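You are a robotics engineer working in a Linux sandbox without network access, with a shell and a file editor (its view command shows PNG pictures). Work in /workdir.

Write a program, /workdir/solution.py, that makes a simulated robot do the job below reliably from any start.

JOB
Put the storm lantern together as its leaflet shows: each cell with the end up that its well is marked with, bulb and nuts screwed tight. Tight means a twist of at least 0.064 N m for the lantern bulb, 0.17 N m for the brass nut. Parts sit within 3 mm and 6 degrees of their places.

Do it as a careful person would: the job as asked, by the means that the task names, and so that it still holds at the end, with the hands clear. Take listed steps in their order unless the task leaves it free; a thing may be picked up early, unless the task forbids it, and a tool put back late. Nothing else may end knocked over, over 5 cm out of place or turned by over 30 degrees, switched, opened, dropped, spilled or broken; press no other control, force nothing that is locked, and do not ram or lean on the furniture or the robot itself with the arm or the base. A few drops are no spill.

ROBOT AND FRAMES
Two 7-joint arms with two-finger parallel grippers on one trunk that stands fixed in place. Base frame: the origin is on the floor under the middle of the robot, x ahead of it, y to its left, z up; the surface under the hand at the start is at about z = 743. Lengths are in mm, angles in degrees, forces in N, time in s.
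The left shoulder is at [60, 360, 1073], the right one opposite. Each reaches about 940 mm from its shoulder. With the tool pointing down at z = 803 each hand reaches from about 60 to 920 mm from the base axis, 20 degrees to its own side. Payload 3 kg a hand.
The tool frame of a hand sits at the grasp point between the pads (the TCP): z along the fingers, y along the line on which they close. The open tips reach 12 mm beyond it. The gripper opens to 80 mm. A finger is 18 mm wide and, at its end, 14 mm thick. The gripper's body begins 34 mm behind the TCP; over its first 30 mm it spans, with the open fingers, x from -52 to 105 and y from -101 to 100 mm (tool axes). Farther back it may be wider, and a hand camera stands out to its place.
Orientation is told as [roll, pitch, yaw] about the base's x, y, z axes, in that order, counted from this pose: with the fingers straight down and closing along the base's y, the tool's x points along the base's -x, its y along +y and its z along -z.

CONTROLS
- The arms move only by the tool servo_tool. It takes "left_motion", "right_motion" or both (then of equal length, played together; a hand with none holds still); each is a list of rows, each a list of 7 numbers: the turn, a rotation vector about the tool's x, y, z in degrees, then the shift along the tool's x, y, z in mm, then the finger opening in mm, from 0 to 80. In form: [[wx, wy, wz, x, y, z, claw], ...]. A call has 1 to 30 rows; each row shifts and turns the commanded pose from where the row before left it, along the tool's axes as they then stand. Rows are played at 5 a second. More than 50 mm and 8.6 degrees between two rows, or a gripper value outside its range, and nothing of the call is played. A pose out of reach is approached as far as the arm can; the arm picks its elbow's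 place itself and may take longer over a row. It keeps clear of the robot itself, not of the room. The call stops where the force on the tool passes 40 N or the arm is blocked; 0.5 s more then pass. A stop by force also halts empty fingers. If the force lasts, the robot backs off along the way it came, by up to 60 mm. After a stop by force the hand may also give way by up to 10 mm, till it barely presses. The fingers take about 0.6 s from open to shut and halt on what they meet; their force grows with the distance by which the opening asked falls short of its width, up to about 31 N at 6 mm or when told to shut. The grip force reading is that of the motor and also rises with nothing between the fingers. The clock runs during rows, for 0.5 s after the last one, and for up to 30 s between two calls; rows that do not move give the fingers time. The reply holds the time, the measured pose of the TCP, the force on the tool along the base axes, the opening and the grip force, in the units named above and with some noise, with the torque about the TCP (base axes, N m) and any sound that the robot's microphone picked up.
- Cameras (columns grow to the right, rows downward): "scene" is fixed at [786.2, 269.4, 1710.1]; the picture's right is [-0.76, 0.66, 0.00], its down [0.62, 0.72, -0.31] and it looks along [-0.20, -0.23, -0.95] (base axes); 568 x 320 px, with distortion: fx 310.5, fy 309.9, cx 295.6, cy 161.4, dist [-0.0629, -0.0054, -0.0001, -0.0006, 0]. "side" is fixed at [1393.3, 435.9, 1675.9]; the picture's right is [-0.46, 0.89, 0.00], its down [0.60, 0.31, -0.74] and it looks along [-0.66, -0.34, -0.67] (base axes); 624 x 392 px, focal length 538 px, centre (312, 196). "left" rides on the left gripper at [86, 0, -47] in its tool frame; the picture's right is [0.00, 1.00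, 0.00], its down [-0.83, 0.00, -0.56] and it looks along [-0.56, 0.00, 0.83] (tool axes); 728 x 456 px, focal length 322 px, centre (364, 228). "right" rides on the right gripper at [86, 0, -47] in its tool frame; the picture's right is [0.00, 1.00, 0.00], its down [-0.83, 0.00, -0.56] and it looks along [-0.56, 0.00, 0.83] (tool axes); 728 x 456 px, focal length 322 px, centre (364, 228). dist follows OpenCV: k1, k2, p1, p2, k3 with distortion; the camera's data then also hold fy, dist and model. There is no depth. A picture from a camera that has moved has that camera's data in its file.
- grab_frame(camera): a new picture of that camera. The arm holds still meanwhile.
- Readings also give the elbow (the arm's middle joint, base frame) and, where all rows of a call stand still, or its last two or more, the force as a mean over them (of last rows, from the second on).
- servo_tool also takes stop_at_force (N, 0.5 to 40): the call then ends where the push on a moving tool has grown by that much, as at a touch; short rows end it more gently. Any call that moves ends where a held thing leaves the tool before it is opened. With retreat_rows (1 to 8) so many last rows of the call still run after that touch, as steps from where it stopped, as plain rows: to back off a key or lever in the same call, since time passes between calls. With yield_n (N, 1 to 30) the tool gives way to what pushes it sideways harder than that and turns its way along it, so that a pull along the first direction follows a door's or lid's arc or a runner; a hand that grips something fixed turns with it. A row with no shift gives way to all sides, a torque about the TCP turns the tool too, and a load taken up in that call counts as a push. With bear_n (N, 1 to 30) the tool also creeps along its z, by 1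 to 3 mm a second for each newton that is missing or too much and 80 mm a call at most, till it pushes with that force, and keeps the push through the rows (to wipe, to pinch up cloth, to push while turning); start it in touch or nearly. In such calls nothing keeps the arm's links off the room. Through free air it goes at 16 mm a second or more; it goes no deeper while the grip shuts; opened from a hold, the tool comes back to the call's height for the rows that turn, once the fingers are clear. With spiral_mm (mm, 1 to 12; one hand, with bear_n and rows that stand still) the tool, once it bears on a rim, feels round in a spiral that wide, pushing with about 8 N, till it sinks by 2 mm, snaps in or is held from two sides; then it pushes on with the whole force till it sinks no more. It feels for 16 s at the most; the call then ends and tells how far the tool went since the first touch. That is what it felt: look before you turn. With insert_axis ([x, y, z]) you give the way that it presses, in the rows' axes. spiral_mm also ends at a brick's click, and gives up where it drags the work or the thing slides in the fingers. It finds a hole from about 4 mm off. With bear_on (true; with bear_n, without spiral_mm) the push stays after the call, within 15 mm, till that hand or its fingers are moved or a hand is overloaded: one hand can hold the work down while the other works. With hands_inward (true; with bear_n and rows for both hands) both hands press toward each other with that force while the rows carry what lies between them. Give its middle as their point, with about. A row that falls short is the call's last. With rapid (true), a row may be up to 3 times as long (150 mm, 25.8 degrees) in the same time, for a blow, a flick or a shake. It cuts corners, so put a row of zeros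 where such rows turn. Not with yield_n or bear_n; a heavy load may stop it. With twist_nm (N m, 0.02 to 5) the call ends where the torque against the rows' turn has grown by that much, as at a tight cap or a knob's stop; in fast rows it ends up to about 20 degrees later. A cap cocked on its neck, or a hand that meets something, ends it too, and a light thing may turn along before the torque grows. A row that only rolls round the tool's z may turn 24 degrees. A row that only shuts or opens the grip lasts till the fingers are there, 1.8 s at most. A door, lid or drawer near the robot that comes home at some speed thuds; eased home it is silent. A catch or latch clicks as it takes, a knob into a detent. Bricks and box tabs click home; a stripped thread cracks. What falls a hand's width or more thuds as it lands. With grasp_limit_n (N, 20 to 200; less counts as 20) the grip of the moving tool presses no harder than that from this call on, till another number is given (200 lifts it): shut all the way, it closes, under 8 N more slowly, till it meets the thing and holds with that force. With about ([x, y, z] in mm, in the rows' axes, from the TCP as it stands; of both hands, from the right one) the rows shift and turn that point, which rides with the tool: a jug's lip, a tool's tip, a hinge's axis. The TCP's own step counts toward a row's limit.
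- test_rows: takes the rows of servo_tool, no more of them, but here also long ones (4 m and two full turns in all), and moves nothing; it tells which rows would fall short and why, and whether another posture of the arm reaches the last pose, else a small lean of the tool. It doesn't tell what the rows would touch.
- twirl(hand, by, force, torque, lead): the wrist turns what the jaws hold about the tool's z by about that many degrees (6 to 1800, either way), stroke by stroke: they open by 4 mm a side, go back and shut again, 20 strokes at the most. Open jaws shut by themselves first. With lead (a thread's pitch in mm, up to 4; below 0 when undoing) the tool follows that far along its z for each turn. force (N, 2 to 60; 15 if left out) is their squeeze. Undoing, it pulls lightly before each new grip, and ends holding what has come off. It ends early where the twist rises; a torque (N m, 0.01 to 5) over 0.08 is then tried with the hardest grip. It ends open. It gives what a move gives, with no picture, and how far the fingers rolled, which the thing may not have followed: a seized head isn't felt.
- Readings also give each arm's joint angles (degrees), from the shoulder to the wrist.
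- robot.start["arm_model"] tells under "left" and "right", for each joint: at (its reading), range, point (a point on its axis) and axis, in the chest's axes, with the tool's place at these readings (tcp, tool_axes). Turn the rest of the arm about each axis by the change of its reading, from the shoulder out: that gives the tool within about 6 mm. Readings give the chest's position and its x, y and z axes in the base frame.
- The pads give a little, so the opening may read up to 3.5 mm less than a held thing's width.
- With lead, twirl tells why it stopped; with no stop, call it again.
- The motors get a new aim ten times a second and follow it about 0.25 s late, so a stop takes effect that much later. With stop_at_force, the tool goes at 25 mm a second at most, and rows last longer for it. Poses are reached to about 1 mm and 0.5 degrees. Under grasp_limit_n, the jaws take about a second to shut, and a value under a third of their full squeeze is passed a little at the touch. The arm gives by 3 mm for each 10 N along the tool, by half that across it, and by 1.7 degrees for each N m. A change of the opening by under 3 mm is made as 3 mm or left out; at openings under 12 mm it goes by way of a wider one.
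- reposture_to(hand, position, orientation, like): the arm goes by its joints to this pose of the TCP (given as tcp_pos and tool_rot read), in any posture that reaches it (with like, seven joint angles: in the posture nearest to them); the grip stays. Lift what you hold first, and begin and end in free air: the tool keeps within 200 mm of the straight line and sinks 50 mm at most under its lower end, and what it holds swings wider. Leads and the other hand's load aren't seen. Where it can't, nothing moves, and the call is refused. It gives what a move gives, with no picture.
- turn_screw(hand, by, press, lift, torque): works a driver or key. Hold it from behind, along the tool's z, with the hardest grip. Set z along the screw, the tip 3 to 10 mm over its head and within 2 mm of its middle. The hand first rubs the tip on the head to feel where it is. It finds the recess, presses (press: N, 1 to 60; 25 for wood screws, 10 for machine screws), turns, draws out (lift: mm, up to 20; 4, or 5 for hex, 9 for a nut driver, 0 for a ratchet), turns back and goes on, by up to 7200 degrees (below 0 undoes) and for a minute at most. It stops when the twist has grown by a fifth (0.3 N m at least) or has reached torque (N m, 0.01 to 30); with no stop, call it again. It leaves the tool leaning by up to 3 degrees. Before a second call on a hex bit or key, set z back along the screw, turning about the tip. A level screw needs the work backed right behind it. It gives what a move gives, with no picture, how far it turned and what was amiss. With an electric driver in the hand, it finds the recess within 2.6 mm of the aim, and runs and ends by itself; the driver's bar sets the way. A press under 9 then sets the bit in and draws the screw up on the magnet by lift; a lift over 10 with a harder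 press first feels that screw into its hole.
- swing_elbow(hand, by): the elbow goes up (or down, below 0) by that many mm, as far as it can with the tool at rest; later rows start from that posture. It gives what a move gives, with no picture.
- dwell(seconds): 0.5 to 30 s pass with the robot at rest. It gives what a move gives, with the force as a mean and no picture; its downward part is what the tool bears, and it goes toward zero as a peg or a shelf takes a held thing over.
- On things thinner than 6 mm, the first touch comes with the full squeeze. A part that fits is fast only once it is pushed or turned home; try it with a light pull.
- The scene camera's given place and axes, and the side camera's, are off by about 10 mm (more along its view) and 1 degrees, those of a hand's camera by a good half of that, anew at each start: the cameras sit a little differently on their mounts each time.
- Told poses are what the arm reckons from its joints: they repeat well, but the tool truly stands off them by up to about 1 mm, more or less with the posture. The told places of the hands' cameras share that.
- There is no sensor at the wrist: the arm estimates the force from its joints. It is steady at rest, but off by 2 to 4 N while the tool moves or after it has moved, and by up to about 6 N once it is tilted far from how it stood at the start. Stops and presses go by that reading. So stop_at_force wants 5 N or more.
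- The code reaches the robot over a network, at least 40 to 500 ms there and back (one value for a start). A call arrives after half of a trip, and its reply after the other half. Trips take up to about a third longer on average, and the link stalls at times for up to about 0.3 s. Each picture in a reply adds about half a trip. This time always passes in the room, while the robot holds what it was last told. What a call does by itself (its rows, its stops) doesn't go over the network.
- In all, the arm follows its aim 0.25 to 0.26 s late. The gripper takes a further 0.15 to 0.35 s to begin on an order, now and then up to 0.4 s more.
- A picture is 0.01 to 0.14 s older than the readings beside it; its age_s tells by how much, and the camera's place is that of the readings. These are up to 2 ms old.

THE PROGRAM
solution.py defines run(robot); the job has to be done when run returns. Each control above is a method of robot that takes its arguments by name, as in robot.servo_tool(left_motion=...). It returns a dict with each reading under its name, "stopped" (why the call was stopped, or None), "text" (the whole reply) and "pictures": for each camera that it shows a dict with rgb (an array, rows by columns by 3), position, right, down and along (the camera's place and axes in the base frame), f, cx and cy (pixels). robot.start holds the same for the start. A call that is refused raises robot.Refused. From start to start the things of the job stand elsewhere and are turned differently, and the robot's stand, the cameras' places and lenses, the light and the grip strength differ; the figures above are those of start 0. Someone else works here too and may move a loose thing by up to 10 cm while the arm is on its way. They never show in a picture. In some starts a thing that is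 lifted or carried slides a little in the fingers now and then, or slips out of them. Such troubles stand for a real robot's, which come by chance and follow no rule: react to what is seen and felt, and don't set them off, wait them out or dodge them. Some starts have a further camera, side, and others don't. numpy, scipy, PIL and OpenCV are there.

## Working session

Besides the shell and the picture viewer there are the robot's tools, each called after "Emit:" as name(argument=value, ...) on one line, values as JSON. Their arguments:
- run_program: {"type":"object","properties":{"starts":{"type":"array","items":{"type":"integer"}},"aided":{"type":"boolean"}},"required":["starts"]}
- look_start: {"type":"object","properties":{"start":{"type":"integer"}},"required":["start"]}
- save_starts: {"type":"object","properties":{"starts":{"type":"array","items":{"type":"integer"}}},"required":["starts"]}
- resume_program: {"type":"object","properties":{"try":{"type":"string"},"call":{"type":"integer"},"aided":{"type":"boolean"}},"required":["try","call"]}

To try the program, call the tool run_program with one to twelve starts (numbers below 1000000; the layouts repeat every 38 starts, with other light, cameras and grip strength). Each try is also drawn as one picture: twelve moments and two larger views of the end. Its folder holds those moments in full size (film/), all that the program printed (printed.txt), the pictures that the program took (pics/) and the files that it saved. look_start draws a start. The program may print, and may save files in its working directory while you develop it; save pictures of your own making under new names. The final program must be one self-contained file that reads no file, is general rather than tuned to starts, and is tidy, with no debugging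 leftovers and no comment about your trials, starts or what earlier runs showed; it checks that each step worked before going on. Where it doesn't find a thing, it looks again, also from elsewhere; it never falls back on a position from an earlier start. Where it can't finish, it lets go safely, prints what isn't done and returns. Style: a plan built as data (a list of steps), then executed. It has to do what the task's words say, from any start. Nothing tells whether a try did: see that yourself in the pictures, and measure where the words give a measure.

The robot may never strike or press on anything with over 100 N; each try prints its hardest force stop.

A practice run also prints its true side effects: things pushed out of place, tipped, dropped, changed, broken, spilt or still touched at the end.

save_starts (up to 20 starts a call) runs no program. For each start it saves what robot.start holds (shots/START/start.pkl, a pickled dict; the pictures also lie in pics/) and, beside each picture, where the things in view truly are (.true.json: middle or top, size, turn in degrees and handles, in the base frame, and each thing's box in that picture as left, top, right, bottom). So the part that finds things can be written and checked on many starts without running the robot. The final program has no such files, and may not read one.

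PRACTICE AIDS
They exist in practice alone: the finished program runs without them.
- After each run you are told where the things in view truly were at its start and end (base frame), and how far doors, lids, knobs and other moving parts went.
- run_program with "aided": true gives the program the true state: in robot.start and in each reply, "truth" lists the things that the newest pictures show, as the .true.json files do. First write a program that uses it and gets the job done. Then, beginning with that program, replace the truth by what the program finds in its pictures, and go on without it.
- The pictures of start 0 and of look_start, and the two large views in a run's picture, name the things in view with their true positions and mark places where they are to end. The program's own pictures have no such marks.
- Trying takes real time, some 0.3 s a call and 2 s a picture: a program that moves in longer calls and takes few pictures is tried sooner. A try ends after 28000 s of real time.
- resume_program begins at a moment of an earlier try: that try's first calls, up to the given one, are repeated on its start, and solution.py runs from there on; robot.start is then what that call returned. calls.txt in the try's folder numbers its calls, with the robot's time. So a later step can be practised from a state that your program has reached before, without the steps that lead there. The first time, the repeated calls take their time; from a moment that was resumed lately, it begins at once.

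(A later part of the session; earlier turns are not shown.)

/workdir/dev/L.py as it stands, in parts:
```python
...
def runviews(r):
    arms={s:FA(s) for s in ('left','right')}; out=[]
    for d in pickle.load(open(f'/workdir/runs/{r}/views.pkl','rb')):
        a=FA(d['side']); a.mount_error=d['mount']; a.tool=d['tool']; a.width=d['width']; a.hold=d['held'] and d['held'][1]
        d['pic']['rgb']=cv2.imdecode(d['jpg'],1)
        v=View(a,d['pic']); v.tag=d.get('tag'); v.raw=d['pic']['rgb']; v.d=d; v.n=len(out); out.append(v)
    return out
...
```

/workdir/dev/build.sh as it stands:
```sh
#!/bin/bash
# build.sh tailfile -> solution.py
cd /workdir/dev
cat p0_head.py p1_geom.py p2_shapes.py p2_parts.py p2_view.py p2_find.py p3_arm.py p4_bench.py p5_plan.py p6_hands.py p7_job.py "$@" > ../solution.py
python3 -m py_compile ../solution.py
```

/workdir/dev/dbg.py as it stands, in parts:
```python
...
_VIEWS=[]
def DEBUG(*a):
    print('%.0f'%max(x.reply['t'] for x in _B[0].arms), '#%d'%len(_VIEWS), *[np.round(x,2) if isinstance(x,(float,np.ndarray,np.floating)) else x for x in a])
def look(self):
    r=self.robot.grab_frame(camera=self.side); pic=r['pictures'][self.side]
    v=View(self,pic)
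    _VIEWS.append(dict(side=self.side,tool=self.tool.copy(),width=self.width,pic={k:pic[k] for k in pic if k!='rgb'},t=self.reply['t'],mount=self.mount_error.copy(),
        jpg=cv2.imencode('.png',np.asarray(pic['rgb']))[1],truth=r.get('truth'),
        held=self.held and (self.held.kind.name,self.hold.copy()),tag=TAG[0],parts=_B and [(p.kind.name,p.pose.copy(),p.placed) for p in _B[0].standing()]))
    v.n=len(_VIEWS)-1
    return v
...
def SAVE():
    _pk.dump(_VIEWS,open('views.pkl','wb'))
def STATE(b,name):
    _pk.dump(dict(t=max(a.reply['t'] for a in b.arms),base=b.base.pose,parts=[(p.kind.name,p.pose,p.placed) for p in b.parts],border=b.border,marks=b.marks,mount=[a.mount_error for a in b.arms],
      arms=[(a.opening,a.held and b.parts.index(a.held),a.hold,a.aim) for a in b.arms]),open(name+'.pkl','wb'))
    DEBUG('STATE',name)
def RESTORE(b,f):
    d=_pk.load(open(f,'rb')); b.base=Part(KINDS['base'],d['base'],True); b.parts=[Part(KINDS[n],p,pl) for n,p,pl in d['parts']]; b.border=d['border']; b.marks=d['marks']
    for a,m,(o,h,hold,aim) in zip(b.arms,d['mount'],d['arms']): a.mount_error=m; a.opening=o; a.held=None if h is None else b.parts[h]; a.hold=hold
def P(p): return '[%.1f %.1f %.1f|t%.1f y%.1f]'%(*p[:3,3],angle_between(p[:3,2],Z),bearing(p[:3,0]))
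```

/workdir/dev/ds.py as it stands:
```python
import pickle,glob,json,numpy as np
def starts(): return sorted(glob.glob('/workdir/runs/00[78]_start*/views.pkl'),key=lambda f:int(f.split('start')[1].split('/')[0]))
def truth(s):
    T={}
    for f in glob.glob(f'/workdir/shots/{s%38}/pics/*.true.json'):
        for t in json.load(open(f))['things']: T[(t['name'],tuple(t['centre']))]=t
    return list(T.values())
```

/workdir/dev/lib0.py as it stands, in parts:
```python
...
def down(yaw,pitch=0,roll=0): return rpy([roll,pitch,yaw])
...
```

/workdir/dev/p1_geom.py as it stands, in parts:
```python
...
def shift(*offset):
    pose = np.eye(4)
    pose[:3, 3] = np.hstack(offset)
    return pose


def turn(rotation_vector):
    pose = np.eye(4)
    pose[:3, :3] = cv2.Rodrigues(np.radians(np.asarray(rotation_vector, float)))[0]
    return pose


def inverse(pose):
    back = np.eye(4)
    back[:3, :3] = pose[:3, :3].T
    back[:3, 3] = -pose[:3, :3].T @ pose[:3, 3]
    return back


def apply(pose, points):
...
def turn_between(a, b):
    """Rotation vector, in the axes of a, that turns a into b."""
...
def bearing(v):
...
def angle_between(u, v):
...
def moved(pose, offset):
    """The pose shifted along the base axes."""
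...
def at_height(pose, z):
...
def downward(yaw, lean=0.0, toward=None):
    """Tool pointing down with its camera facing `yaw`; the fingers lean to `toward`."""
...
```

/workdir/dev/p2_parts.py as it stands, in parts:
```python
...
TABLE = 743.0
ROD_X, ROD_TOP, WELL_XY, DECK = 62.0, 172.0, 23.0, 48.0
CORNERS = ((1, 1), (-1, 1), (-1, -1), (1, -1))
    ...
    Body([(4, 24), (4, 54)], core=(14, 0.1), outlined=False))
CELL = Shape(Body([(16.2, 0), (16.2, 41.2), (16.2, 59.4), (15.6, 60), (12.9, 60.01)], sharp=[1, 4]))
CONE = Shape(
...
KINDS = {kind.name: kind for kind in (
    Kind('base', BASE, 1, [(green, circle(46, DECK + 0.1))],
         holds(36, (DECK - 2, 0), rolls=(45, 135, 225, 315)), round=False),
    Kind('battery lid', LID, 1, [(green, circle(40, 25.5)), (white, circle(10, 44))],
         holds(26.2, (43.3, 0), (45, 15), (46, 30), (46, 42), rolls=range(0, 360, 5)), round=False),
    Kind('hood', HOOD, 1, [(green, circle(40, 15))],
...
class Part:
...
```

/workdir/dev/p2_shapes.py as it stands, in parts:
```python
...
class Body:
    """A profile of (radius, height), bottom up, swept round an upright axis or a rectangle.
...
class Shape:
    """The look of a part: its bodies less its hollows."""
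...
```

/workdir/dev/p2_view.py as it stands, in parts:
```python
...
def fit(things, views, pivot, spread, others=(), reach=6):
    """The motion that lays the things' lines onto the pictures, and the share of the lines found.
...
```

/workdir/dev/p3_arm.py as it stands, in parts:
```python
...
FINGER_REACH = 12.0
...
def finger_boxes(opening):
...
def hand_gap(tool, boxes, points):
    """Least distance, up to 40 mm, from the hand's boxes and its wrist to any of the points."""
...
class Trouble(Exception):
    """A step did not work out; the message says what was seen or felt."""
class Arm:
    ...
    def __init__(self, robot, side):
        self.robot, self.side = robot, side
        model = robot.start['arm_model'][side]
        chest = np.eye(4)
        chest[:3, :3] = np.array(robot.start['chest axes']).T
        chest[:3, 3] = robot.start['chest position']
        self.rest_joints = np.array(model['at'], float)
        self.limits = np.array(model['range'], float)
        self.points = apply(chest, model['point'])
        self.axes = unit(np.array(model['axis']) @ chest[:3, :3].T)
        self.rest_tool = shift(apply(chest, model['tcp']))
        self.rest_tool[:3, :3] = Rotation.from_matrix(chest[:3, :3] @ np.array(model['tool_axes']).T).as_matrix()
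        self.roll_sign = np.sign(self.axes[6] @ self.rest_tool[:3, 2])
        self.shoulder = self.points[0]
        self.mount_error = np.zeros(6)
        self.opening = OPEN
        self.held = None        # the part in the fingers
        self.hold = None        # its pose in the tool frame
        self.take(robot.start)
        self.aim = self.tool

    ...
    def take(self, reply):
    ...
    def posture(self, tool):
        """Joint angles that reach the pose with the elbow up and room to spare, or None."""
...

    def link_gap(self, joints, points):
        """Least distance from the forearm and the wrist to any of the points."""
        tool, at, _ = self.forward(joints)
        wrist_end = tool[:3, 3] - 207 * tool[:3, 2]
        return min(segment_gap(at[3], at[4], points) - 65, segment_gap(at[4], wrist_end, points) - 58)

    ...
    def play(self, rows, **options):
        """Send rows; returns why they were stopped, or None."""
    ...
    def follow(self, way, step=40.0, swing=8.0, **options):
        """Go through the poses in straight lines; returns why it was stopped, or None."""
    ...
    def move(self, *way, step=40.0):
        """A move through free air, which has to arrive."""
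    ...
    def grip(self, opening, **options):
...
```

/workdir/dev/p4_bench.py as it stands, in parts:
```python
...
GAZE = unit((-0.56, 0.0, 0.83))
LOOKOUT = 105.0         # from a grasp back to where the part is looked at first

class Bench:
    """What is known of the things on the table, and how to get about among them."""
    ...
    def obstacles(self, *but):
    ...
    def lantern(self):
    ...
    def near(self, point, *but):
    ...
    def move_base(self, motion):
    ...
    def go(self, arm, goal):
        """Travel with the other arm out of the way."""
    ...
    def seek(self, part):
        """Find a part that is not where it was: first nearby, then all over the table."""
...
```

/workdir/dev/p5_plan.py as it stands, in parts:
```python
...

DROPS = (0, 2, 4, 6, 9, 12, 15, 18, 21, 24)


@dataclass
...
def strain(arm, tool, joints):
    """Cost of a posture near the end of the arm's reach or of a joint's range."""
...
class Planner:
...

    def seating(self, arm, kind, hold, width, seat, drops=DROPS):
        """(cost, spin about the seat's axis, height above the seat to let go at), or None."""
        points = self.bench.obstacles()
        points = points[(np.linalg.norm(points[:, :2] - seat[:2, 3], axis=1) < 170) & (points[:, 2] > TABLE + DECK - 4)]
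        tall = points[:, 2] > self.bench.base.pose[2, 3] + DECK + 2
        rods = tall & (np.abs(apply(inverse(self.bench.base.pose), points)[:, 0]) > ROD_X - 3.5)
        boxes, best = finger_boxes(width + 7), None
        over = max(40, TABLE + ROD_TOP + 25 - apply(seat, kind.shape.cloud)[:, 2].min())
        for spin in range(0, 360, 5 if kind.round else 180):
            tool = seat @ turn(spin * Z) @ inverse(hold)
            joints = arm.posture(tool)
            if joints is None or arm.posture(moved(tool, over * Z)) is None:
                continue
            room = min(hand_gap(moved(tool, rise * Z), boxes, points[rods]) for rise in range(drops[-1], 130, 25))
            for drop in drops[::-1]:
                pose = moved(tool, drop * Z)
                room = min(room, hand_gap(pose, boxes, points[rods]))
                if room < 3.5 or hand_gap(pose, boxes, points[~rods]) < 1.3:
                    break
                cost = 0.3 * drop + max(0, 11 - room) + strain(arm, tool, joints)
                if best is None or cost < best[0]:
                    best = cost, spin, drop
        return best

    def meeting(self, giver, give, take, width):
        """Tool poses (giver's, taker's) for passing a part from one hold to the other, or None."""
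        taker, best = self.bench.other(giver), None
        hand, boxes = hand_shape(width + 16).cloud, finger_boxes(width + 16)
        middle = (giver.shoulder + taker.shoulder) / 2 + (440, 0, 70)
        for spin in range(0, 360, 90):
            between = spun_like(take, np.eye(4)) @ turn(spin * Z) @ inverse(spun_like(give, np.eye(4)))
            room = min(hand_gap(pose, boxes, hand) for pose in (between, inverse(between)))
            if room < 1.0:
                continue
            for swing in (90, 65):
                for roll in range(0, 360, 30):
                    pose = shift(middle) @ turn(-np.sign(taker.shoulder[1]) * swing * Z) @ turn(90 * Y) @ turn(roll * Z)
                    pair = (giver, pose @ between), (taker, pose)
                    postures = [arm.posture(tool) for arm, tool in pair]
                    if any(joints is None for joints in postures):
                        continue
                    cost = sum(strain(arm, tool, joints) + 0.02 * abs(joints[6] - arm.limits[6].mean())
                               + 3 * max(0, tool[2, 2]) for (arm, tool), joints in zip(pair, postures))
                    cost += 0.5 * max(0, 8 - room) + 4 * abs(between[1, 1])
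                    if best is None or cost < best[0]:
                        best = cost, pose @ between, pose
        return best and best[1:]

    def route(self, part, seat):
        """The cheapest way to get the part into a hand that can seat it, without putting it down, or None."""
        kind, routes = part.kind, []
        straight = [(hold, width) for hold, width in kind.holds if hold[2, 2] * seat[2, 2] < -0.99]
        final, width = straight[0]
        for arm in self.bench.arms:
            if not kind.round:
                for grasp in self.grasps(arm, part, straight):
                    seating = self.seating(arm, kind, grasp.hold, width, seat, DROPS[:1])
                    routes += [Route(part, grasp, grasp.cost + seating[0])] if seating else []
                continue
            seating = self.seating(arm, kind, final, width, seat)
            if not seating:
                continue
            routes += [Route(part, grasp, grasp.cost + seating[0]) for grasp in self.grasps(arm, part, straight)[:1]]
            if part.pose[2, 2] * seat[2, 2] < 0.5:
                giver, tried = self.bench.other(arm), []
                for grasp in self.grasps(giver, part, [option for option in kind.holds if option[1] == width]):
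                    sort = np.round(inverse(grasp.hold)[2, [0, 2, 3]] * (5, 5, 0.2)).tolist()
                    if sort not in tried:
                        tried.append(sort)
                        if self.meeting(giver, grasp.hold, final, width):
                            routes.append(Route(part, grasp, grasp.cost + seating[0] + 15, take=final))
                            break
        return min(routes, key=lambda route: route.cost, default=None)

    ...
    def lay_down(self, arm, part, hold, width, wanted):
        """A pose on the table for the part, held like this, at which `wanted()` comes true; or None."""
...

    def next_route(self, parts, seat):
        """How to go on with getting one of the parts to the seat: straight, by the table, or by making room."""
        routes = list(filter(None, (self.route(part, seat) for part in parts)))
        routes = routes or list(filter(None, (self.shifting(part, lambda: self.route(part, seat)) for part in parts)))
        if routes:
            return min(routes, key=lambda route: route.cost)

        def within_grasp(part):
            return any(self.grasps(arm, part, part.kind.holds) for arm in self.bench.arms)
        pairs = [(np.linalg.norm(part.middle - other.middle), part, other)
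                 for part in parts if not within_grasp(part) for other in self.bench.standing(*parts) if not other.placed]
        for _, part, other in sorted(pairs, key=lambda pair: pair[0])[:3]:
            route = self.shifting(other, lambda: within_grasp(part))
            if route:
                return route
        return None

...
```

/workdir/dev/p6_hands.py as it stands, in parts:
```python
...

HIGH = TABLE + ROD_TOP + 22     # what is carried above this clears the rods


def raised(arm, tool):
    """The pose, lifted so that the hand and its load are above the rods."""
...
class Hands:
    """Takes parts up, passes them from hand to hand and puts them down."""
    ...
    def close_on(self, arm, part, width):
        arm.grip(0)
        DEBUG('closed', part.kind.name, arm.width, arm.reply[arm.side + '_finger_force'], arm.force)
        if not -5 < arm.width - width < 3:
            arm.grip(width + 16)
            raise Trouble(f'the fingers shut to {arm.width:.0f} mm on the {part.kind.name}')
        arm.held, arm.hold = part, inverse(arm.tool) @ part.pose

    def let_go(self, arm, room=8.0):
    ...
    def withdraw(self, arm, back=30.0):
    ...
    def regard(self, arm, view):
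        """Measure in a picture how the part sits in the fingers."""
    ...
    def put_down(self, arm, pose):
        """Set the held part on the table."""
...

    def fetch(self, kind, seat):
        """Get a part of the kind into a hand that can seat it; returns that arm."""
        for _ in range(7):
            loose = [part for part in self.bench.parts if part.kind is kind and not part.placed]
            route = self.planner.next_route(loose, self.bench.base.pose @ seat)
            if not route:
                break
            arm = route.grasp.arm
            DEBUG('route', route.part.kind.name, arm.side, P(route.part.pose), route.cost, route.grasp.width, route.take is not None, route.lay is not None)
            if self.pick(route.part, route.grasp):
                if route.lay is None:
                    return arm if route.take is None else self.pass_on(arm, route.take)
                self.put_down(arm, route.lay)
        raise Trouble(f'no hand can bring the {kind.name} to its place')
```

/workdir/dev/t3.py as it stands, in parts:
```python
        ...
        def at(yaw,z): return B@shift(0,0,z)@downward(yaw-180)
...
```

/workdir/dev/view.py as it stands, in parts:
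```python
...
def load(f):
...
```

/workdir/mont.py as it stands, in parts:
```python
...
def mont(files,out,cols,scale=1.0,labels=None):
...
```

View /tmp/a.png

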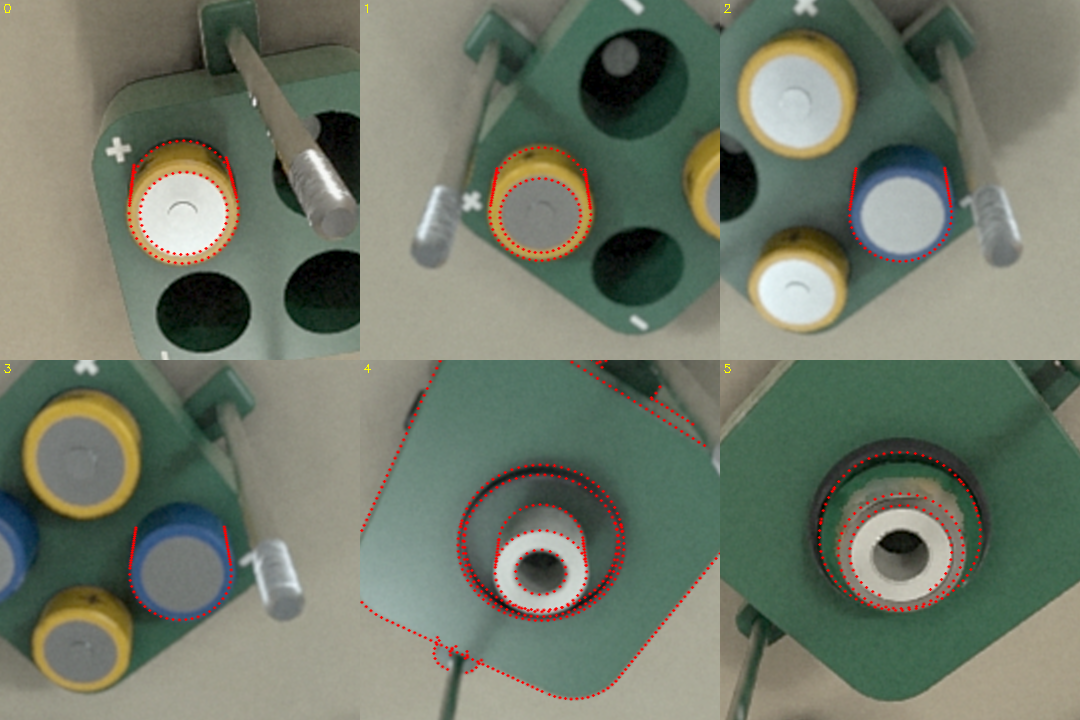

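```bash
cd /workdir/dev; python3 - <<'E'
s=open('p2_parts.py').read()
s=s.replace("CELL = Shape(Body([(16.2, 0), (16.2, 41.2), (16.2, 59.4), (15.6, 60), (12.9, 60.01)], sharp=[1, 4]))",
"CELL = Shape(Body([(13.6, 0), (15.6, 0.01), (16.2, 0.6), (16.2, 41.2), (16.2, 59.4), (15.6, 60), (12.9, 60.01)],\n                  sharp=[0, 3, 6]))")
open('p2_parts.py','w').write(s)
s=open('p5_plan.py').read()
a=s.index("    def seating("); b=s.index("    def meeting(")
s=s[:a]+'''    def seating(self, arm, hold, width, step):
        """(cost, spin about the seat's axis, height above the seat to let go at), or None."""
        base, kind, points = self.bench.base.pose, step.kind, self.bench.obstacles()
        seat, drops = base @ step.seat, step.drops
        points = points[(np.linalg.norm(points[:, :2] - seat[:2, 3], axis=1) < 170) & (points[:, 2] > TABLE + DECK - 4)]
        local = apply(inverse(base), points)
        rods = (local[:, 2] > DECK + 10) & (np.hypot(np.abs(local[:, 0]) - ROD_X, local[:, 1]) < 4)
        rods &= np.linalg.norm(points[:, :2] - seat[:2, 3], axis=1) > 5
        boxes, best = finger_boxes(width + 7), None
        over = max(40, HIGH + 3 - apply(seat, kind.shape.cloud)[:, 2].min())
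        spins = range(0, 360, 5 if kind.round else 180)
        if step.thread:
            spins = step.thread.stroke / 2 - bearing(inverse(hold)[:3, 0]) + np.array([0, 180])
        for spin in spins:
            tool = seat @ turn(spin * Z) @ inverse(hold)
            joints = arm.posture(tool)
            if joints is None or arm.posture(moved(tool, over * Z)) is None:
                continue
            cost = strain(arm, tool, joints)
            if step.thread:
                cost += 0.2 * max(0, step.thread.stroke + 60 - arm.roll_room(joints))
            room = min(hand_gap(moved(tool, rise * Z), boxes, points[rods]) for rise in range(drops[-1], 130, 25))
            for drop in drops[::-1]:
                pose = moved(tool, drop * Z)
                room = min(room, hand_gap(pose, boxes, points[rods]))
                if room < 3.5 or hand_gap(pose, boxes, points[~rods & (local[:, 2] < 150 if step.thread else True)]) < 1.3:
                    break
                option = cost + 0.3 * drop + max(0, 11 - room), spin, drop
                best = min(option, best or option)
        return best

'''+s[b:]
s=s.replace("def route(self, part, seat):","def route(self, part, step):").replace("hold[2, 2] * seat[2, 2] < -0.99","hold[2, 2] * step.seat[2, 2] < -0.99").replace("part.pose[2, 2] * seat[2, 2] < 0.5","part.pose[2, 2] * step.seat[2, 2] < 0.5")
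s=s.replace("self.seating(arm, kind, grasp.hold, width, seat, DROPS[:1])","self.seating(arm, grasp.hold, width, step)").replace("self.seating(arm, kind, final, width, seat)","self.seating(arm, final, width, step)")
s=s.replace("def next_route(self, parts, seat):","def next_route(self, parts, step):").replace("self.route(part, seat)","self.route(part, step)")
s=s.replace("DROPS = (0, 2, 4, 6, 9, 12, 15, 18, 21, 24)\n\n","").replace("grips\n\n\n@data","grips\n\n@data")
open('p5_plan.py','w').write(s)
s=open('p3_arm.py').read()
s=s.replace('''    def link_gap(''','''    def roll_room(self, joints):
        """How far the wrist can still roll clockwise."""
        return float(np.max(self.roll_sign * (self.limits[6] - joints[6])))

    def link_gap(''')
s=s.replace('''        self.hold = None        # its pose in the tool frame
''','''        self.hold = None        # its pose in the tool frame
        self.held_width = 0.0
''')
s+='''
    def twirl(self, **options):
        """Turn what is between the fingers; returns how far they rolled, and whether the twist rose."""
        self.held = None
        self.take(self.robot.twirl(hand=self.side, **options))
        self.aim, self.opening = self.tool, self.width
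        stopped = self.reply['stopped'] or ''
        if stopped and 'twist' not in stopped:
            raise Trouble(f'turning ended early: {stopped}')
        return self.reply['fingers rolled'], bool(stopped)
'''
open('p3_arm.py','w').write(s)
s=open('p4_bench.py').read()
s=s.replace("LOOKOUT = 105.0 ","HIGH = TABLE + ROD_TOP + 22     # what is carried above this clears the rods\nLOOKOUT = 105.0         ")
open('p4_bench.py','w').write(s)
s=open('p6_hands.py').read()
s=s.replace("HIGH = TABLE + ROD_TOP + 22     # what is carried above this clears the rods\n\n\n","")
s=s.replace("arm.held, arm.hold = part, inverse(arm.tool) @ part.pose","arm.held, arm.hold, arm.held_width = part, inverse(arm.tool) @ part.pose, arm.width")
s=s.replace("def fetch(self, kind, seat):","def fetch(self, step):").replace("part.kind is kind and","part.kind is step.kind and").replace("next_route(loose, self.bench.base.pose @ seat)","next_route(loose, step)").replace("the {kind.name} to its place","the {step.kind.name} to its place")
s+='''
    def recover(self):
        """Get the hands clear and empty, and find again whatever has left them."""
        bench, lost = self.bench, []
        for arm in bench.arms:
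            if arm.held and arm.width < arm.held_width - 4:
                lost.append(arm.held)
                arm.held = None
        for arm in sorted(bench.arms, key=lambda arm: bool(arm.held)):
            arm.aim = arm.tool
            self.withdraw(arm, 0 if arm.held else 30)
        for arm in bench.arms:
            if arm.held:
                pose = self.planner.lay_down(arm, arm.held, arm.hold, arm.width, lambda: True)
                if pose is None:
                    raise Trouble(f'there is no room to put the {arm.held.kind.name} down')
                self.put_down(arm, pose)
        for part in lost:
            bench.seek(part)
'''
open('p6_hands.py','w').write(s)
E
cat > p7_job.py <<'E'


# ---------------------------------------------------------------- the job

@dataclass
class Thread:
    pitch: float
    length: float       # from where it catches down to the seat
    torque: float       # asked of the wrist: about twice what counts as tight
    stroke: float       # how far the hand can roll among the other parts


@dataclass
class Step:
    """A part to put in, with its seat in the frame of the base."""
    title: str
    kind: Kind
    seat: np.ndarray
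    entry: float                            # height above the seat at which it meets its guide
    drops: tuple = (0,)                     # heights above the seat at which it may be let go
    looks: tuple = ((0, 45), (0, 8))        # where to aim from: aside along the tool's y, and above the entry
    thread: Thread = None
    done: bool = False


def build_plan(marks):
    """The leaflet's steps, with each cell turned as its well is marked."""
    ends = {1: ('plus', shift(0, 0, 7.2)), -1: ('minus', shift(0, 0, 68) @ turn(180 * X))}
    cells = [Step(f'a cell with its {ends[mark][0]} end up', KINDS['cell'],
                  shift(np.multiply(corner, WELL_XY), 0) @ ends[mark][1], 41, (2, 4, 6, 9, 12, 15, 18, 21, 24))
             for mark, corner in sorted(zip(marks, CORNERS), reverse=True)]
    past_it = ((120, 40), (-120, 40), (0, 10))
    nuts = [Step(f'the {which} nut', KINDS['brass nut'], shift(x, 0, 154), 18, (14,), thread=Thread(1.5, 14, 0.32, 104))
            for which, x in (('first', ROD_X), ('second', -ROD_X))]
    return cells + [
        Step('the battery lid', KINDS['battery lid'], shift(0, 0, DECK), ROD_TOP - DECK, looks=past_it),
        Step('the reflector cone', KINDS['reflector cone'], shift(0, 0, 73.8), 18, (0, 2, 4, 6)),
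        Step('the bulb', KINDS['bulb'], shift(0, 0, 79.7), 12.3, thread=Thread(2.8, 8.6, 0.13, 104)),
        Step('the globe', KINDS['globe'], shift(0, 0, 73.4), 17, looks=((0, 70), (0, 8))),
        Step('the hood', KINDS['hood'], shift(0, 0, 143.4), 22, looks=past_it)] + nuts


class Job:
    """Carries out the steps of the plan."""

    def __init__(self, bench):
        self.bench, self.hands = bench, Hands(bench)

    def sight_lantern(self, views, load=None):
        """Refit the lantern, as far as it is built, to pictures in which the hand may hold a load."""
        bench = self.bench
        firm = [part for part in bench.lantern() if not part.kind.round]
        for view in views:
            view.blockers = [(load.kind.shape, view.tool @ view.arm.hold)] if load else []
        motion, score = fit([part.thing for part in firm], views, bench.base.pose, (0.15, 0.15, 2, 3, 3, 1),
                            bench.near(bench.base.middle, *firm), reach=8)
        for view in views:
            view.blockers = []
        change = inverse(bench.base.pose) @ motion @ bench.base.pose
        DEBUG('lantern', change[:3, 3], turn_between(np.eye(4), change), score)
        if score < 0.4:
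            raise Trouble('the lantern does not show where it stood')
        bench.move_base(motion)

    def line_up(self, arm, step):
        """Bring the held part just over its guide; returns the height above the seat to let go at."""
        bench, hands, views = self.bench, self.hands, []
        seating = hands.planner.seating(arm, arm.hold, arm.width, step)
        if not seating:
            raise Trouble(f'the {step.kind.name} cannot be put in as it is held')
        _, spin, drop = seating

        def tool(rise):
            return moved(bench.base.pose @ step.seat @ turn(spin * Z), (step.entry + rise) * Z) @ inverse(arm.hold)
        for aside, rise in step.looks:
            pose = tool(rise) @ shift(0, aside, 0)
            if not views:
                bench.go(arm, raised(arm, pose))
            arm.move(pose)
            views.append(arm.look())
            hands.regard(arm, views[-1])
            self.sight_lantern(views, arm.held)
        arm.move(tool(3))
        return drop

    def lower(self, arm, step, drop):
        """Feel the held part into its guide and take it down."""
        def height():
            return arm.held.pose[2, 3] - (self.bench.base.pose @ step.seat)[2, 3]

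        def down_to(rise, speed, force):
            stopped = arm.follow([moved(arm.aim, (rise - height()) * Z)], step=speed, stop_at_force=force)
            if arm.width < arm.held_width - 4:
                raise Trouble(f'the {step.kind.name} has left the fingers')
            DEBUG('down', rise, bool(stopped), height(), arm.force)
            return stopped
        if down_to(step.entry - 7, 1.2, 6) and height() > step.entry - 1.7:
            arm.play([[0.0] * 6 + [arm.opening]] * 3, bear_n=8, spiral_mm=3)
            DEBUG('spiral', arm.reply['text'][-300:], height(), (arm.tool - arm.aim)[:3, 3])
            arm.aim = arm.tool
            if height() > step.entry - 1.7:
                raise Trouble(f'the {step.kind.name} does not go in')
        if step.thread:
            return
        if height() > drop + 6:
            down_to(drop + 4, 4, 12)
        down_to(drop or -6, 1.2, 26 if height() > drop + 6 else 12)
        if height() > drop + 3:
            raise Trouble(f'the {step.kind.name} sticks {height():.0f} mm above its seat')

    def screw(self, arm, step):
        """Screw the part down, stroke by stroke, until the twist has twice risen to the torque."""
        thread, seat = step.thread, self.bench.base.pose @ step.seat
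        turned, stops, by = 0.0, 0, 40.0
        start = seat @ downward(180 + thread.stroke / 2)
        start = start if start[:3, 0] @ arm.tool[:3, 0] > 0 else start @ turn(180 * Z)
        while turned < 360 * (thread.length / thread.pitch + 2):
            rolled, tight = arm.twirl(by=by, lead=thread.pitch, torque=thread.torque)
            turned, stops = turned + rolled, stops + 1 if tight and (rolled < 15 or not stops) else int(tight)
            DEBUG('twirl', by, rolled, tight, (inverse(seat) @ arm.tool)[:3, 3], arm.force, arm.joints[6])
            if stops == 2:
                return
            arm.move(at_height(start, arm.tool[2, 3]))
            by = min(thread.stroke - angle_between(start[:3, 0], arm.tool[:3, 0]), arm.roll_room(arm.joints) - 25)
        raise Trouble(f'the {step.kind.name} does not come tight')

    def press(self, arm, step):
        """Push a cell home with the shut fingers; returns how far it stays above its seat."""
        top = apply(self.bench.base.pose @ step.seat, step.kind.shape.cloud)[:, 2].max() + FINGER_REACH
        arm.move(at_height(arm.aim, top + 30))
        arm.grip(0)
        arm.follow([at_height(arm.aim, top + 3)], step=4, stop_at_force=8)
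        arm.follow([at_height(arm.aim, top - 8)], step=1.5, stop_at_force=22)
        DEBUG('press', arm.tool[2, 3] - top, arm.force)
        return arm.tool[2, 3] - top

    def inspect(self, arm, step):
        """How far a picture shows the part above its seat; None if it does not show it there."""
        bench, view = self.bench, arm.look()
        self.sight_lantern([view])
        seat, others, fits = bench.base.pose @ step.seat, [part.thing for part in bench.lantern()], []
        for rise in (0, 4, 8):
            pose = moved(seat, rise * Z)
            motion, score = fit([(step.kind.shape, pose)], [view], shift(pose[:3, 3]), (1, 1, 0.5, 0.3, 0.3, 3), others, 8)
            fits.append((score, (motion @ pose - seat)[2, 3]))
        score, rise = max(fits)
        DEBUG('inspect', step.kind.name, score, rise)
        return rise if score > step.kind.least_score else None

    def carry_out(self, step):
        bench, hands = self.bench, self.hands
        arm = hands.fetch(step)
        part = arm.held
        self.lower(arm, step, self.line_up(arm, step))
        if step.thread:
            self.screw(arm, step)
        else:
            hands.let_go(arm, 7)
        part.pose = bench.base.pose @ step.seat
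        if step.kind is KINDS['cell']:
            self.press(arm, step)
        hands.withdraw(arm)
        self.inspect(arm, step)
        part.pose, part.placed, step.done = bench.base.pose @ step.seat, True, True
E
cat > t4.py <<'E'
def run(robot):
    b=Bench(robot); _B.append(b)
    try:
        RESTORE(b,'/workdir/runs/010_start0/s6.pkl'); job=Job(b); h=job.hands
        b.parts.append(Part(KINDS['bulb stand'],shift(365,105,743)))
        plan=build_plan(b.marks)
        for k in (6,7,8):
            job.carry_out(plan[k]); b.arms[0].take(robot.dwell(seconds=0.5)); STATE(b,'s%d'%(k+1))
        step=plan[9]; a=h.fetch(step); job.lower(a,step,job.line_up(a,step)); a.take(robot.dwell(seconds=0.5)); STATE(b,'n0')
    except Exception: print(_tb.format_exc()[-700:])
    finally: SAVE()
E
./build.sh dbg.py t4.py
```

```text
(no output)
```

Emit:
resume_program(try="010_start0", call=255, aided=true)

```text
start 0: the program ran to its end; ended at 755 s after 144 calls; force stops 0; side effects: ln nut is still touched; picture: runs/018_start0/film.png
truly, at the start (base frame, mm): lantern base middle [562.0, -34.0, 829.0], turned -73.0 degrees; lantern cell middle [792.0, 155.0, 774.0], turned 101.0 degrees; lantern cell middle [731.0, 157.0, 774.0], turned 51.0 degrees; lantern cell middle [765.0, 93.0, 774.0], turned -156.0 degrees; lantern cell middle [745.0, -35.0, 774.0], turned 150.0 degrees; battery lid middle [733.0, -149.0, 765.0], turned -17.0 degrees; reflector cone middle [631.0, 104.0, 751.0], turned -74.0 degrees; lantern globe middle [339.0, 145.0, 781.0], turned 129.0 degrees; lantern hood middle [355.0, -87.0, 770.0], turned 63.0 degrees; lantern bulb middle [442.0, 67.0, 758.0], turned 10.0 degrees; brass nut middle [423.0, 129.0,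 751.0], turned 75.0 degrees; brass nut middle [352.0, 65.0, 751.0], turned -94.0 degrees; storm lantern leaflet middle [525.0, -369.0, 873.0], turned 170.0 degrees; spinner crank middle [700.0, -564.0, 1028.0], turned to 0.0 degrees (shut 0.0, open 360.0)
truly, at the end (base frame, mm): lantern base middle [563.0, -33.0, 829.0], turned -73.0 degrees; battery lid middle [563.0, -33.0, 813.0], turned 107.0 degrees; reflector cone middle [562.0, -33.0, 825.0], turned 69.0 degrees; lantern globe middle [563.0, -34.0, 855.0], turned -69.0 degrees; lantern hood middle [563.0, -34.0, 914.0], turned 107.0 degrees; lantern bulb middle [563.0, -33.0, 850.0], turned -21.0 degrees; brass nut middle [423.0, 129.0, 751.0], turned 75.0 degrees; brass nut middle [546.0, 26.0, 922.0], turned 20.0 degrees; storm lantern leaflet middle [525.0, -369.0, 873.0], turned 170.0 degrees; large tier middle [907.0, 97.0, 756.0], turned 180.0 degrees; largest tier middle [915.0, -123.0, 756.0], turned 180.0 degrees
truly, parts that move: spinner crank turns from 0 (shut) to 360 (open) degrees: 0 at the start, 0 to 0 on the way, 0 at the end
400e-01  5.172e+01] [0.2 1.  1.4] -104.9
632 #10 lantern [ 0.32  0.02 -0.23] [ 0.   -0.11  0.31] 0.6
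632 #10 inspect bulb 0.93 2.12
633 #10 STATE s7
633 #10 route globe right [339.2 144.6 743.0|t0.1 y-4.4] 4.73 58.5 False False
639 #11 pick look globe [339.3 144.4 743.1|t0.1 y-4.4] 0.49
642 #12 pick look globe [339.2 144.2 743.1|t0.1 y-4.4] 0.45
647 #12 closed globe 58.3 30.7 [-0.6 -0.8  2.3]
651 #13 regard globe [0.28 0.03 0.07] [ 0.01 -0.16  0.01] 0.53
661 #14 regard globe [0.03 0.04 0.09] [-0.02  0.08  0.01] 0.49
661 #14 lantern [-0.06 -0.45  0.09] [ 0.04 -0.03 -0.15] 0.64
662 #15 regard globe [ 0.25  0.13 -0.12] [-0.1   0.05  0.03] 0.59
662 #15 lantern [-0.12  0.21 -0.1 ] [ 0.02  0.08 -0.04] 0.62
667 #15 down 10 False 9.58 [-0.1 -0.7  1.7]
668 #15 down 4 False 4.48 [0.1 0.2 0.7]
670 #15 down -6 True 1.07 [-0.1 -0.5  1.2]
674 #16 lantern [ 0.09 -0.11  0.03] [-0.07  0.03  0.05] 0.59
674 #16 inspect globe 0.55 -1.27
676 #16 STATE s8
676 #16 route hood left [355.3 -87.2 742.4|t0.1 y62.7] 4.75 8 False False
688 #17 pick look hood [355.4 -87.1 743.0|t0.1 y62.8] 0.85
690 #18 pick look hood [355.3 -87.0 742.8|t0.1 y62.8] 0.83
694 #18 closed hood 8.6 30.2 [ 1.2 -0.1  2.7]
696 #19 regard hood [-0.07 -0.4  -0.13] [-0.03  0.01  0.01] 0.77
703 #20 regard hood [ 0.05  0.08 -0.1 ] [-0.02 -0.1  -0.05] 0.77
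703 #20 lantern [-0.19  0.19 -0.11] [ 0.05 -0.02  0.22] 0.63
706 #21 regard hood [-0.02 -0.09  0.05] [-0.03  0.01  0.06] 0.76
706 #21 lantern [-0.08  0.02  0.05] [-0.    0.02 -0.05] 0.58
708 #22 regard hood [-0.07 -0.06  0.  ] [0.06 0.1  0.12] 0.79
708 #22 lantern [0.01 0.07 0.  ] [ 0.04  0.   -0.03] 0.51
712 #22 down 15 False 15.21 [0.9 0.7 0.3]
714 #22 down 4 False 3.61 [ 3.3 -0.1  1.4]
716 #22 down -6 True 1.21 [ 0.4 -0.9  1.6]
719 #23 lantern [-0.15  0.41  0.45] [ 0.11  0.07 -0.1 ] 0.48
719 #23 inspect hood 0.85 0.51
721 #23 STATE s9
721 #23 route brass nut right [352.4 65.3 742.7|t0.6 y0.0] 8.89 24.2 False False
731 #24 pick look brass nut [352.4 65.2 742.9|t1.4 y0.0] 0.82
734 #25 pick look brass nut [352.3 64.9 743.0|t1.1 y0.0] 0.8
739 #25 closed brass nut 23.8 31.0 [-0.3  0.3  1.5]
740 #26 regard brass nut [-0.32 -0.33 -0.04] [ 0.63 -1.15 -0.04] 0.58
749 #27 regard brass nut [-0.57 -0.13  0.4 ] [ 0.32  0.35 -0.  ] 0.75
749 #27 lantern [0.13 0.06 0.41] [ 0.24 -0.03 -0.44] 0.55
750 #28 regard brass nut [-0.09 -0.    0.25] [0.13 0.04 0.  ] 0.74
750 #28 lantern [ 0.06  0.19 -0.04] [ 0.06 -0.1   0.12] 0.47
754 #28 down 11 True 15.95 [0.3 0.  1.5]
755 #28 STATE n0
```

```bash
cd /workdir/runs/018_start0; head -38 printed.txt | cut -c1-190; tail -1 calls.txt; cd /workdir/dev; cat > /tmp/t10.py <<'E'
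exec(open('/workdir/dev/L.py').read())
V=runviews('018_start0'); ims=[]
for n in (9,14,22,27):
    v=V[n]; parts=[Part(KINDS[a],p,pl) for a,p,pl in v.d['parts']]
    ims.append(v.raw[...,::-1])
mont(ims,'/tmp/a.png',2)
E
python3 /tmp/t10.py
```

```text
421 #0 route bulb left [415.5 62.4 758.1|t90.2 y-125.5] 25.23 30.2 True False
430 #1 pick look bulb [415.2 62.5 758.3|t90.1 y-118.7] 0.85
432 #2 pick look bulb [415.2 62.4 758.8|t90.6 y-154.9] 0.81
436 #2 closed bulb 28.9 31.0 [0.4 1.4 2.5]
438 #3 regard bulb [ 0.87  0.33 -0.37] [ 0.02 -0.5   0.95] 0.57
446 #4 regard bulb [-0.03  0.02 -0.08] [ 0.   -0.44  0.35] 0.58
453 #5 pass [-0.  0.  1.] [ 0.45 -1.95  0.27] 0.85
455 #6 pass [-0. -0.  1.] [-0.4  -0.33 -0.21] 0.83
459 #6 closed bulb 28.9 31.3 [-1.4  0.3  2.7]
463 #7 regard bulb [-0.56 -0.17  0.84] [0.38 0.76 0.  ] 0.85
478 #8 regard bulb [-0.19  0.19 -0.12] [-0.1   0.57 -0.03] 0.87
478 #8 lantern [-0.41 -0.15  0.25] [-0.27 -0.12 -0.17] 0.62
479 #9 regard bulb [-0.22  0.06  0.23] [ 0.07  0.34 -0.02] 0.89
479 #9 lantern [ 0.22 -0.25 -0.03] [-0.17 -0.02 -0.05] 0.6
483 #9 down 5.3 True 9.01 [-0.9 -0.3  1.5]
489 #9 twirl 40.0 40.0 False [-0.63 -1.33 57.21] [-0.4  1.3  1.2] -124.8
499 #9 twirl 103.66 104.0 False [ 0.13 -0.19 55.92] [-0.3  0.8  1.3] -52.5
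511 #9 twirl 103.72 104.0 False [ 0.81  0.34 54.82] [0.4 0.7 0.8] -37.1
522 #9 twirl 103.82 104.0 False [-0.2   0.12 54.72] [-0.6  0.6 -0.5] -28.0
534 #9 twirl 103.89 104.0 False [-0.28 -0.17 54.22] [-1.1  1.1  1.3] -23.0
546 #9 twirl 103.76 104.0 False [-0.    0.06 53.92] [-1.2  0.4  0.4] -18.9
558 #9 twirl 103.75 104.0 False [ 0.24 -0.53 53.42] [-1.2  0.1  0.5] -17.5
572 #9 twirl 103.56 104.0 False [-4.400e-01 -1.000e-02  5.252e+01] [-0.7  1.  -0.4] -16.7
583 #9 twirl 103.68 104.0 False [ 4.000e-02 -1.500e-01  5.152e+01] [-1.   0.7  1.4] -16.3
595 #9 twirl 103.88 104.0 False [-0.69 -0.14 51.32] [ 0.2 -0.3  0.4] -16.7
614 #9 twirl 103.85 64.0 True [-0.67  0.27 50.92] [-0.2  0.5  1.3] -15.0
630 #9 twirl 103.92 2.0 True [-2.000e-02 -3.400e-01  5.172e+01] [0.2 1.  1.4] -104.9
632 #10 lantern [ 0.32  0.02 -0.23] [ 0.   -0.11  0.31] 0.6
632 #10 inspect bulb 0.93 2.12
633 #10 STATE s7
633 #10 route globe right [339.2 144.6 743.0|t0.1 y-4.4] 4.73 58.5 False False
639 #11 pick look globe [339.3 144.4 743.1|t0.1 y-4.4] 0.49
642 #12 pick look globe [339.2 144.2 743.1|t0.1 y-4.4] 0.45
647 #12 closed globe 58.3 30.7 [-0.6 -0.8  2.3]
651 #13 regard globe [0.28 0.03 0.07] [ 0.01 -0.16  0.01] 0.53
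661 #14 regard globe [0.03 0.04 0.09] [-0.02  0.08  0.01] 0.49
661 #14 lantern [-0.06 -0.45  0.09] [ 0.04 -0.03 -0.15] 0.64
662 #15 regard globe [ 0.25  0.13 -0.12] [-0.1   0.05  0.03] 0.59
399 755.4 s dwell
```

View /tmp/a.png

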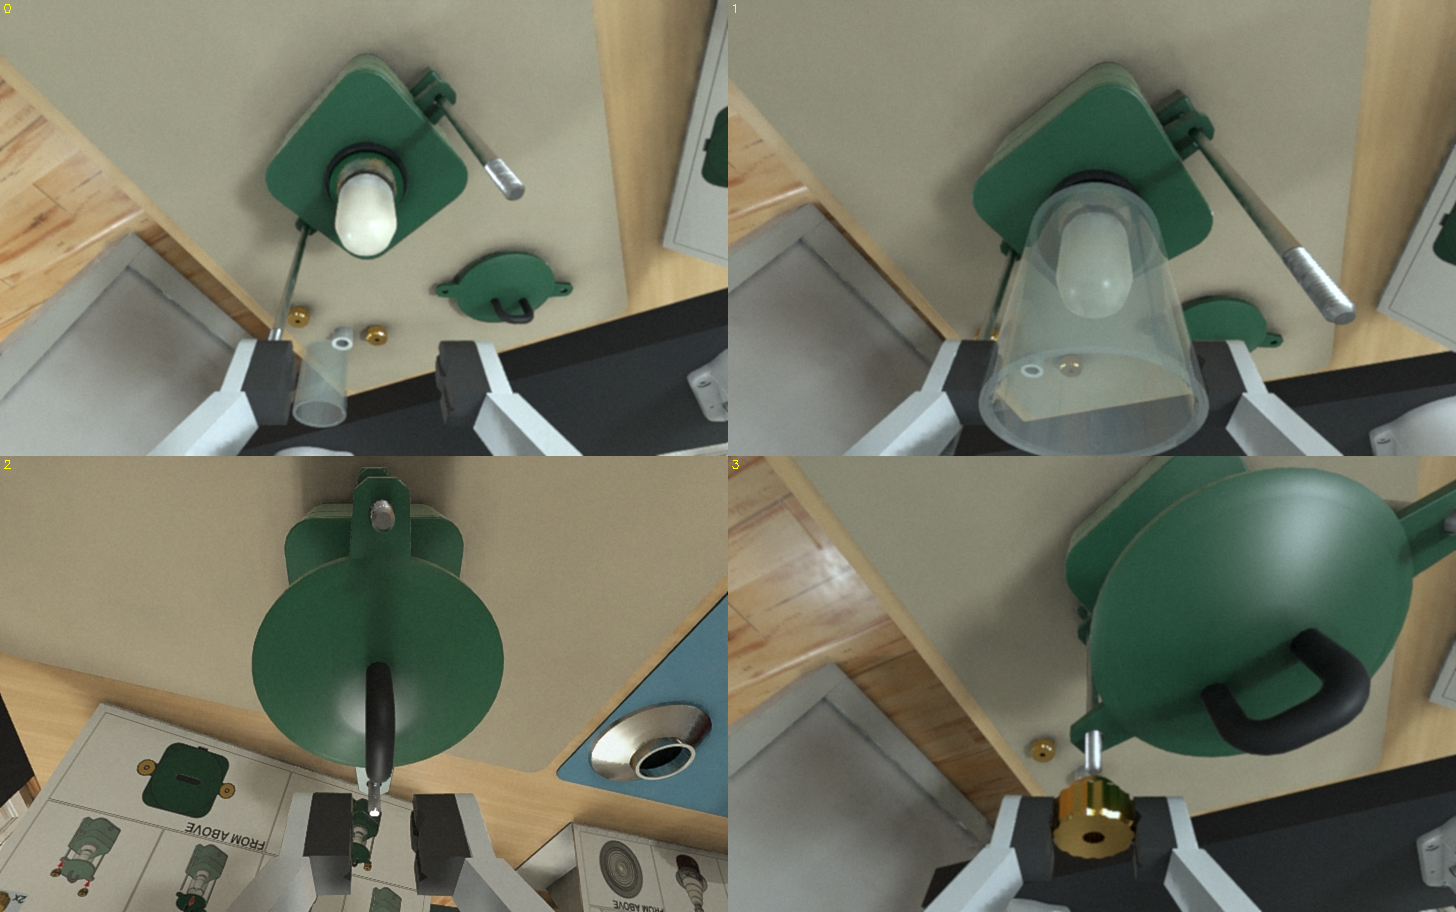

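```bash
cd /workdir/dev; cat > t3.py <<'E'
def run(robot):
    b=Bench(robot); _B.append(b)
    try:
        RESTORE(b,'/workdir/runs/018_start0/n0.pkl'); job=Job(b); h=job.hands
        a=b.arms[1]; a.aim=a.tool; p=a.held; p.pose=a.tool@a.hold; a.held_width=a.width
        B=b.base.pose
        def tr(s):
            a.look(); print(s,P(inverse(B)@a.tool),a.joints[6],a.force,a.width,[(t['yaw'],t['centre'][2],t['tilt']) for t in _VIEWS[-1]['truth'] or [] if t['name'] in('lantern base','brass nut','lantern hood') and t['centre'][2]>800])
        tr('start'); z=a.tool
        a.play([[0,0,10.,0,0,0,0]]*9+[[0.]*7]*2,bear_n=4); a.aim=a.tool; tr('turned')
        z=a.tool
        s=a.follow([moved(z,4*Z)],step=0.8,stop_at_force=5); print(s); tr('pull')
        a.follow([z],step=1); tr('back')
        for by in (60,360,360,360,360):
            t=a.reply['t']; r=a.twirl(by=by,lead=1.5,torque=0.3); print(r,a.reply['strokes'],'%.0f'%(a.reply['t']-t)); tr('tw')
    except Exception: print(_tb.format_exc()[-700:])
    finally: SAVE()
E
./build.sh dbg.py t3.py
```

```text
(no output)
```

Emit:
resume_program(try="018_start0", call=399, aided=true)

```text
start 0: the program ran to its end; ended at 884 s after 17 calls; force stops 0; side effects: none; picture: runs/019_start0/film.png
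truly, at the start (base frame, mm): lantern base middle [562.0, -34.0, 829.0], turned -73.0 degrees; lantern cell middle [792.0, 155.0, 774.0], turned 101.0 degrees; lantern cell middle [731.0, 157.0, 774.0], turned 51.0 degrees; lantern cell middle [765.0, 93.0, 774.0], turned -156.0 degrees; lantern cell middle [745.0, -35.0, 774.0], turned 150.0 degrees; battery lid middle [733.0, -149.0, 765.0], turned -17.0 degrees; reflector cone middle [631.0, 104.0, 751.0], turned -74.0 degrees; lantern globe middle [339.0, 145.0, 781.0], turned 129.0 degrees; lantern hood middle [355.0, -87.0, 770.0], turned 63.0 degrees; lantern bulb middle [442.0, 67.0, 758.0], turned 10.0 degrees; brass nut middle [423.0, 129.0, 751.0], turned 75.0 degrees; brass nut middle [352.0, 65.0, 751.0], turned -94.0 degrees; storm lantern leaflet middle [525.0, -369.0, 873.0], turned 170.0 degrees; spinner crank middle [700.0, -564.0, 1028.0], turned to 0.0 degrees (shut 0.0, open 360.0)
truly, at the end (base frame, mm): lantern base middle [562.0, -33.0, 829.0], turned -73.0 degrees; battery lid middle [562.0, -33.0, 813.0], turned 108.0 degrees; reflector cone middle [562.0, -33.0, 825.0], turned 69.0 degrees; lantern globe middle [562.0, -34.0, 855.0], turned -69.0 degrees; lantern hood middle [562.0, -34.0, 914.0], turned 107.0 degrees; lantern bulb middle [562.0, -33.0, 850.0], turned -21.0 degrees; brass nut middle [423.0, 129.0, 751.0], turned 75.0 degrees; brass nut middle [544.0, 26.0, 908.0], turned -126.0 degrees; storm lantern leaflet middle [525.0, -369.0, 873.0], turned 170.0 degrees; large tier middle [907.0, 97.0, 756.0], turned 180.0 degrees; largest tier middle [915.0, -123.0, 756.0], turned 180.0 degrees
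truly, parts that move: spinner crank turns from 0 (shut) to 360 (open) degrees: 0 at the start, 0 to 0 on the way, 0 at the end
start [62.2 0.1 188.6|t178.8 y-128.2] -94.6 [-1.3  1.2  2.8] 23.8 [(-73.0, 829.0, 0), (107.0, 914.0, 0), (20.0, 922.0, 1)]
turned [62.4 0.2 183.4|t179.1 y141.7] -12.8 [-2.6  3.5  2. ] 23.8 [(-73.0, 829.0, 0), (107.0, 914.0, 0), (-70.0, 917.0, 1)]
None
pull [62.4 -0.0 186.2|t179.2 y141.9] -13.3 [-0.9  2.5 -0.2] 23.8 [(-73.0, 829.0, 0), (107.0, 914.0, 0), (-69.0, 920.0, 1)]
back [62.6 -0.3 184.0|t179.2 y142.0] -13.2 [0.8 0.4 1.3] 23.8 [(-73.0, 829.0, 0), (107.0, 914.0, 0), (-69.0, 918.0, 1)]
(60.0, False) 1 6
tw [62.3 -0.3 183.9|t178.7 y81.8] 40.5 [-0.2  1.2  0.6] 37.8 [(-73.0, 829.0, 0), (107.0, 914.0, 0), (-130.0, 912.0, 0)]
(360.0, False) 3 29
tw [62.5 1.8 182.3|t178.9 y81.9] 37.7 [-0.7 -0.2  1.3] 37.5 [(-73.0, 829.0, 0), (107.0, 914.0, 0), (-127.0, 911.0, 0)]
(360.0, False) 3 29
tw [62.6 2.0 181.8|t178.6 y81.8] 36.7 [-0.1  0.7  1.7] 37.5 [(-73.0, 829.0, 0), (107.0, 914.0, 0), (-126.0, 910.0, 0)]
(360.0, False) 3 29
tw [62.6 1.0 180.1|t178.5 y81.7] 36.0 [-0.9 -0.2 -0.3] 37.5 [(-73.0, 829.0, 0), (107.0, 914.0, 0), (-126.0, 909.0, 0)]
(360.0, False) 3 29
tw [62.7 1.9 178.9|t178.3 y81.6] 36.0 [ 0.2  0.3 -0.7] 37.5 [(-73.0, 829.0, 0), (107.0, 914.0, 0), (-126.0, 908.0, 0)]
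```

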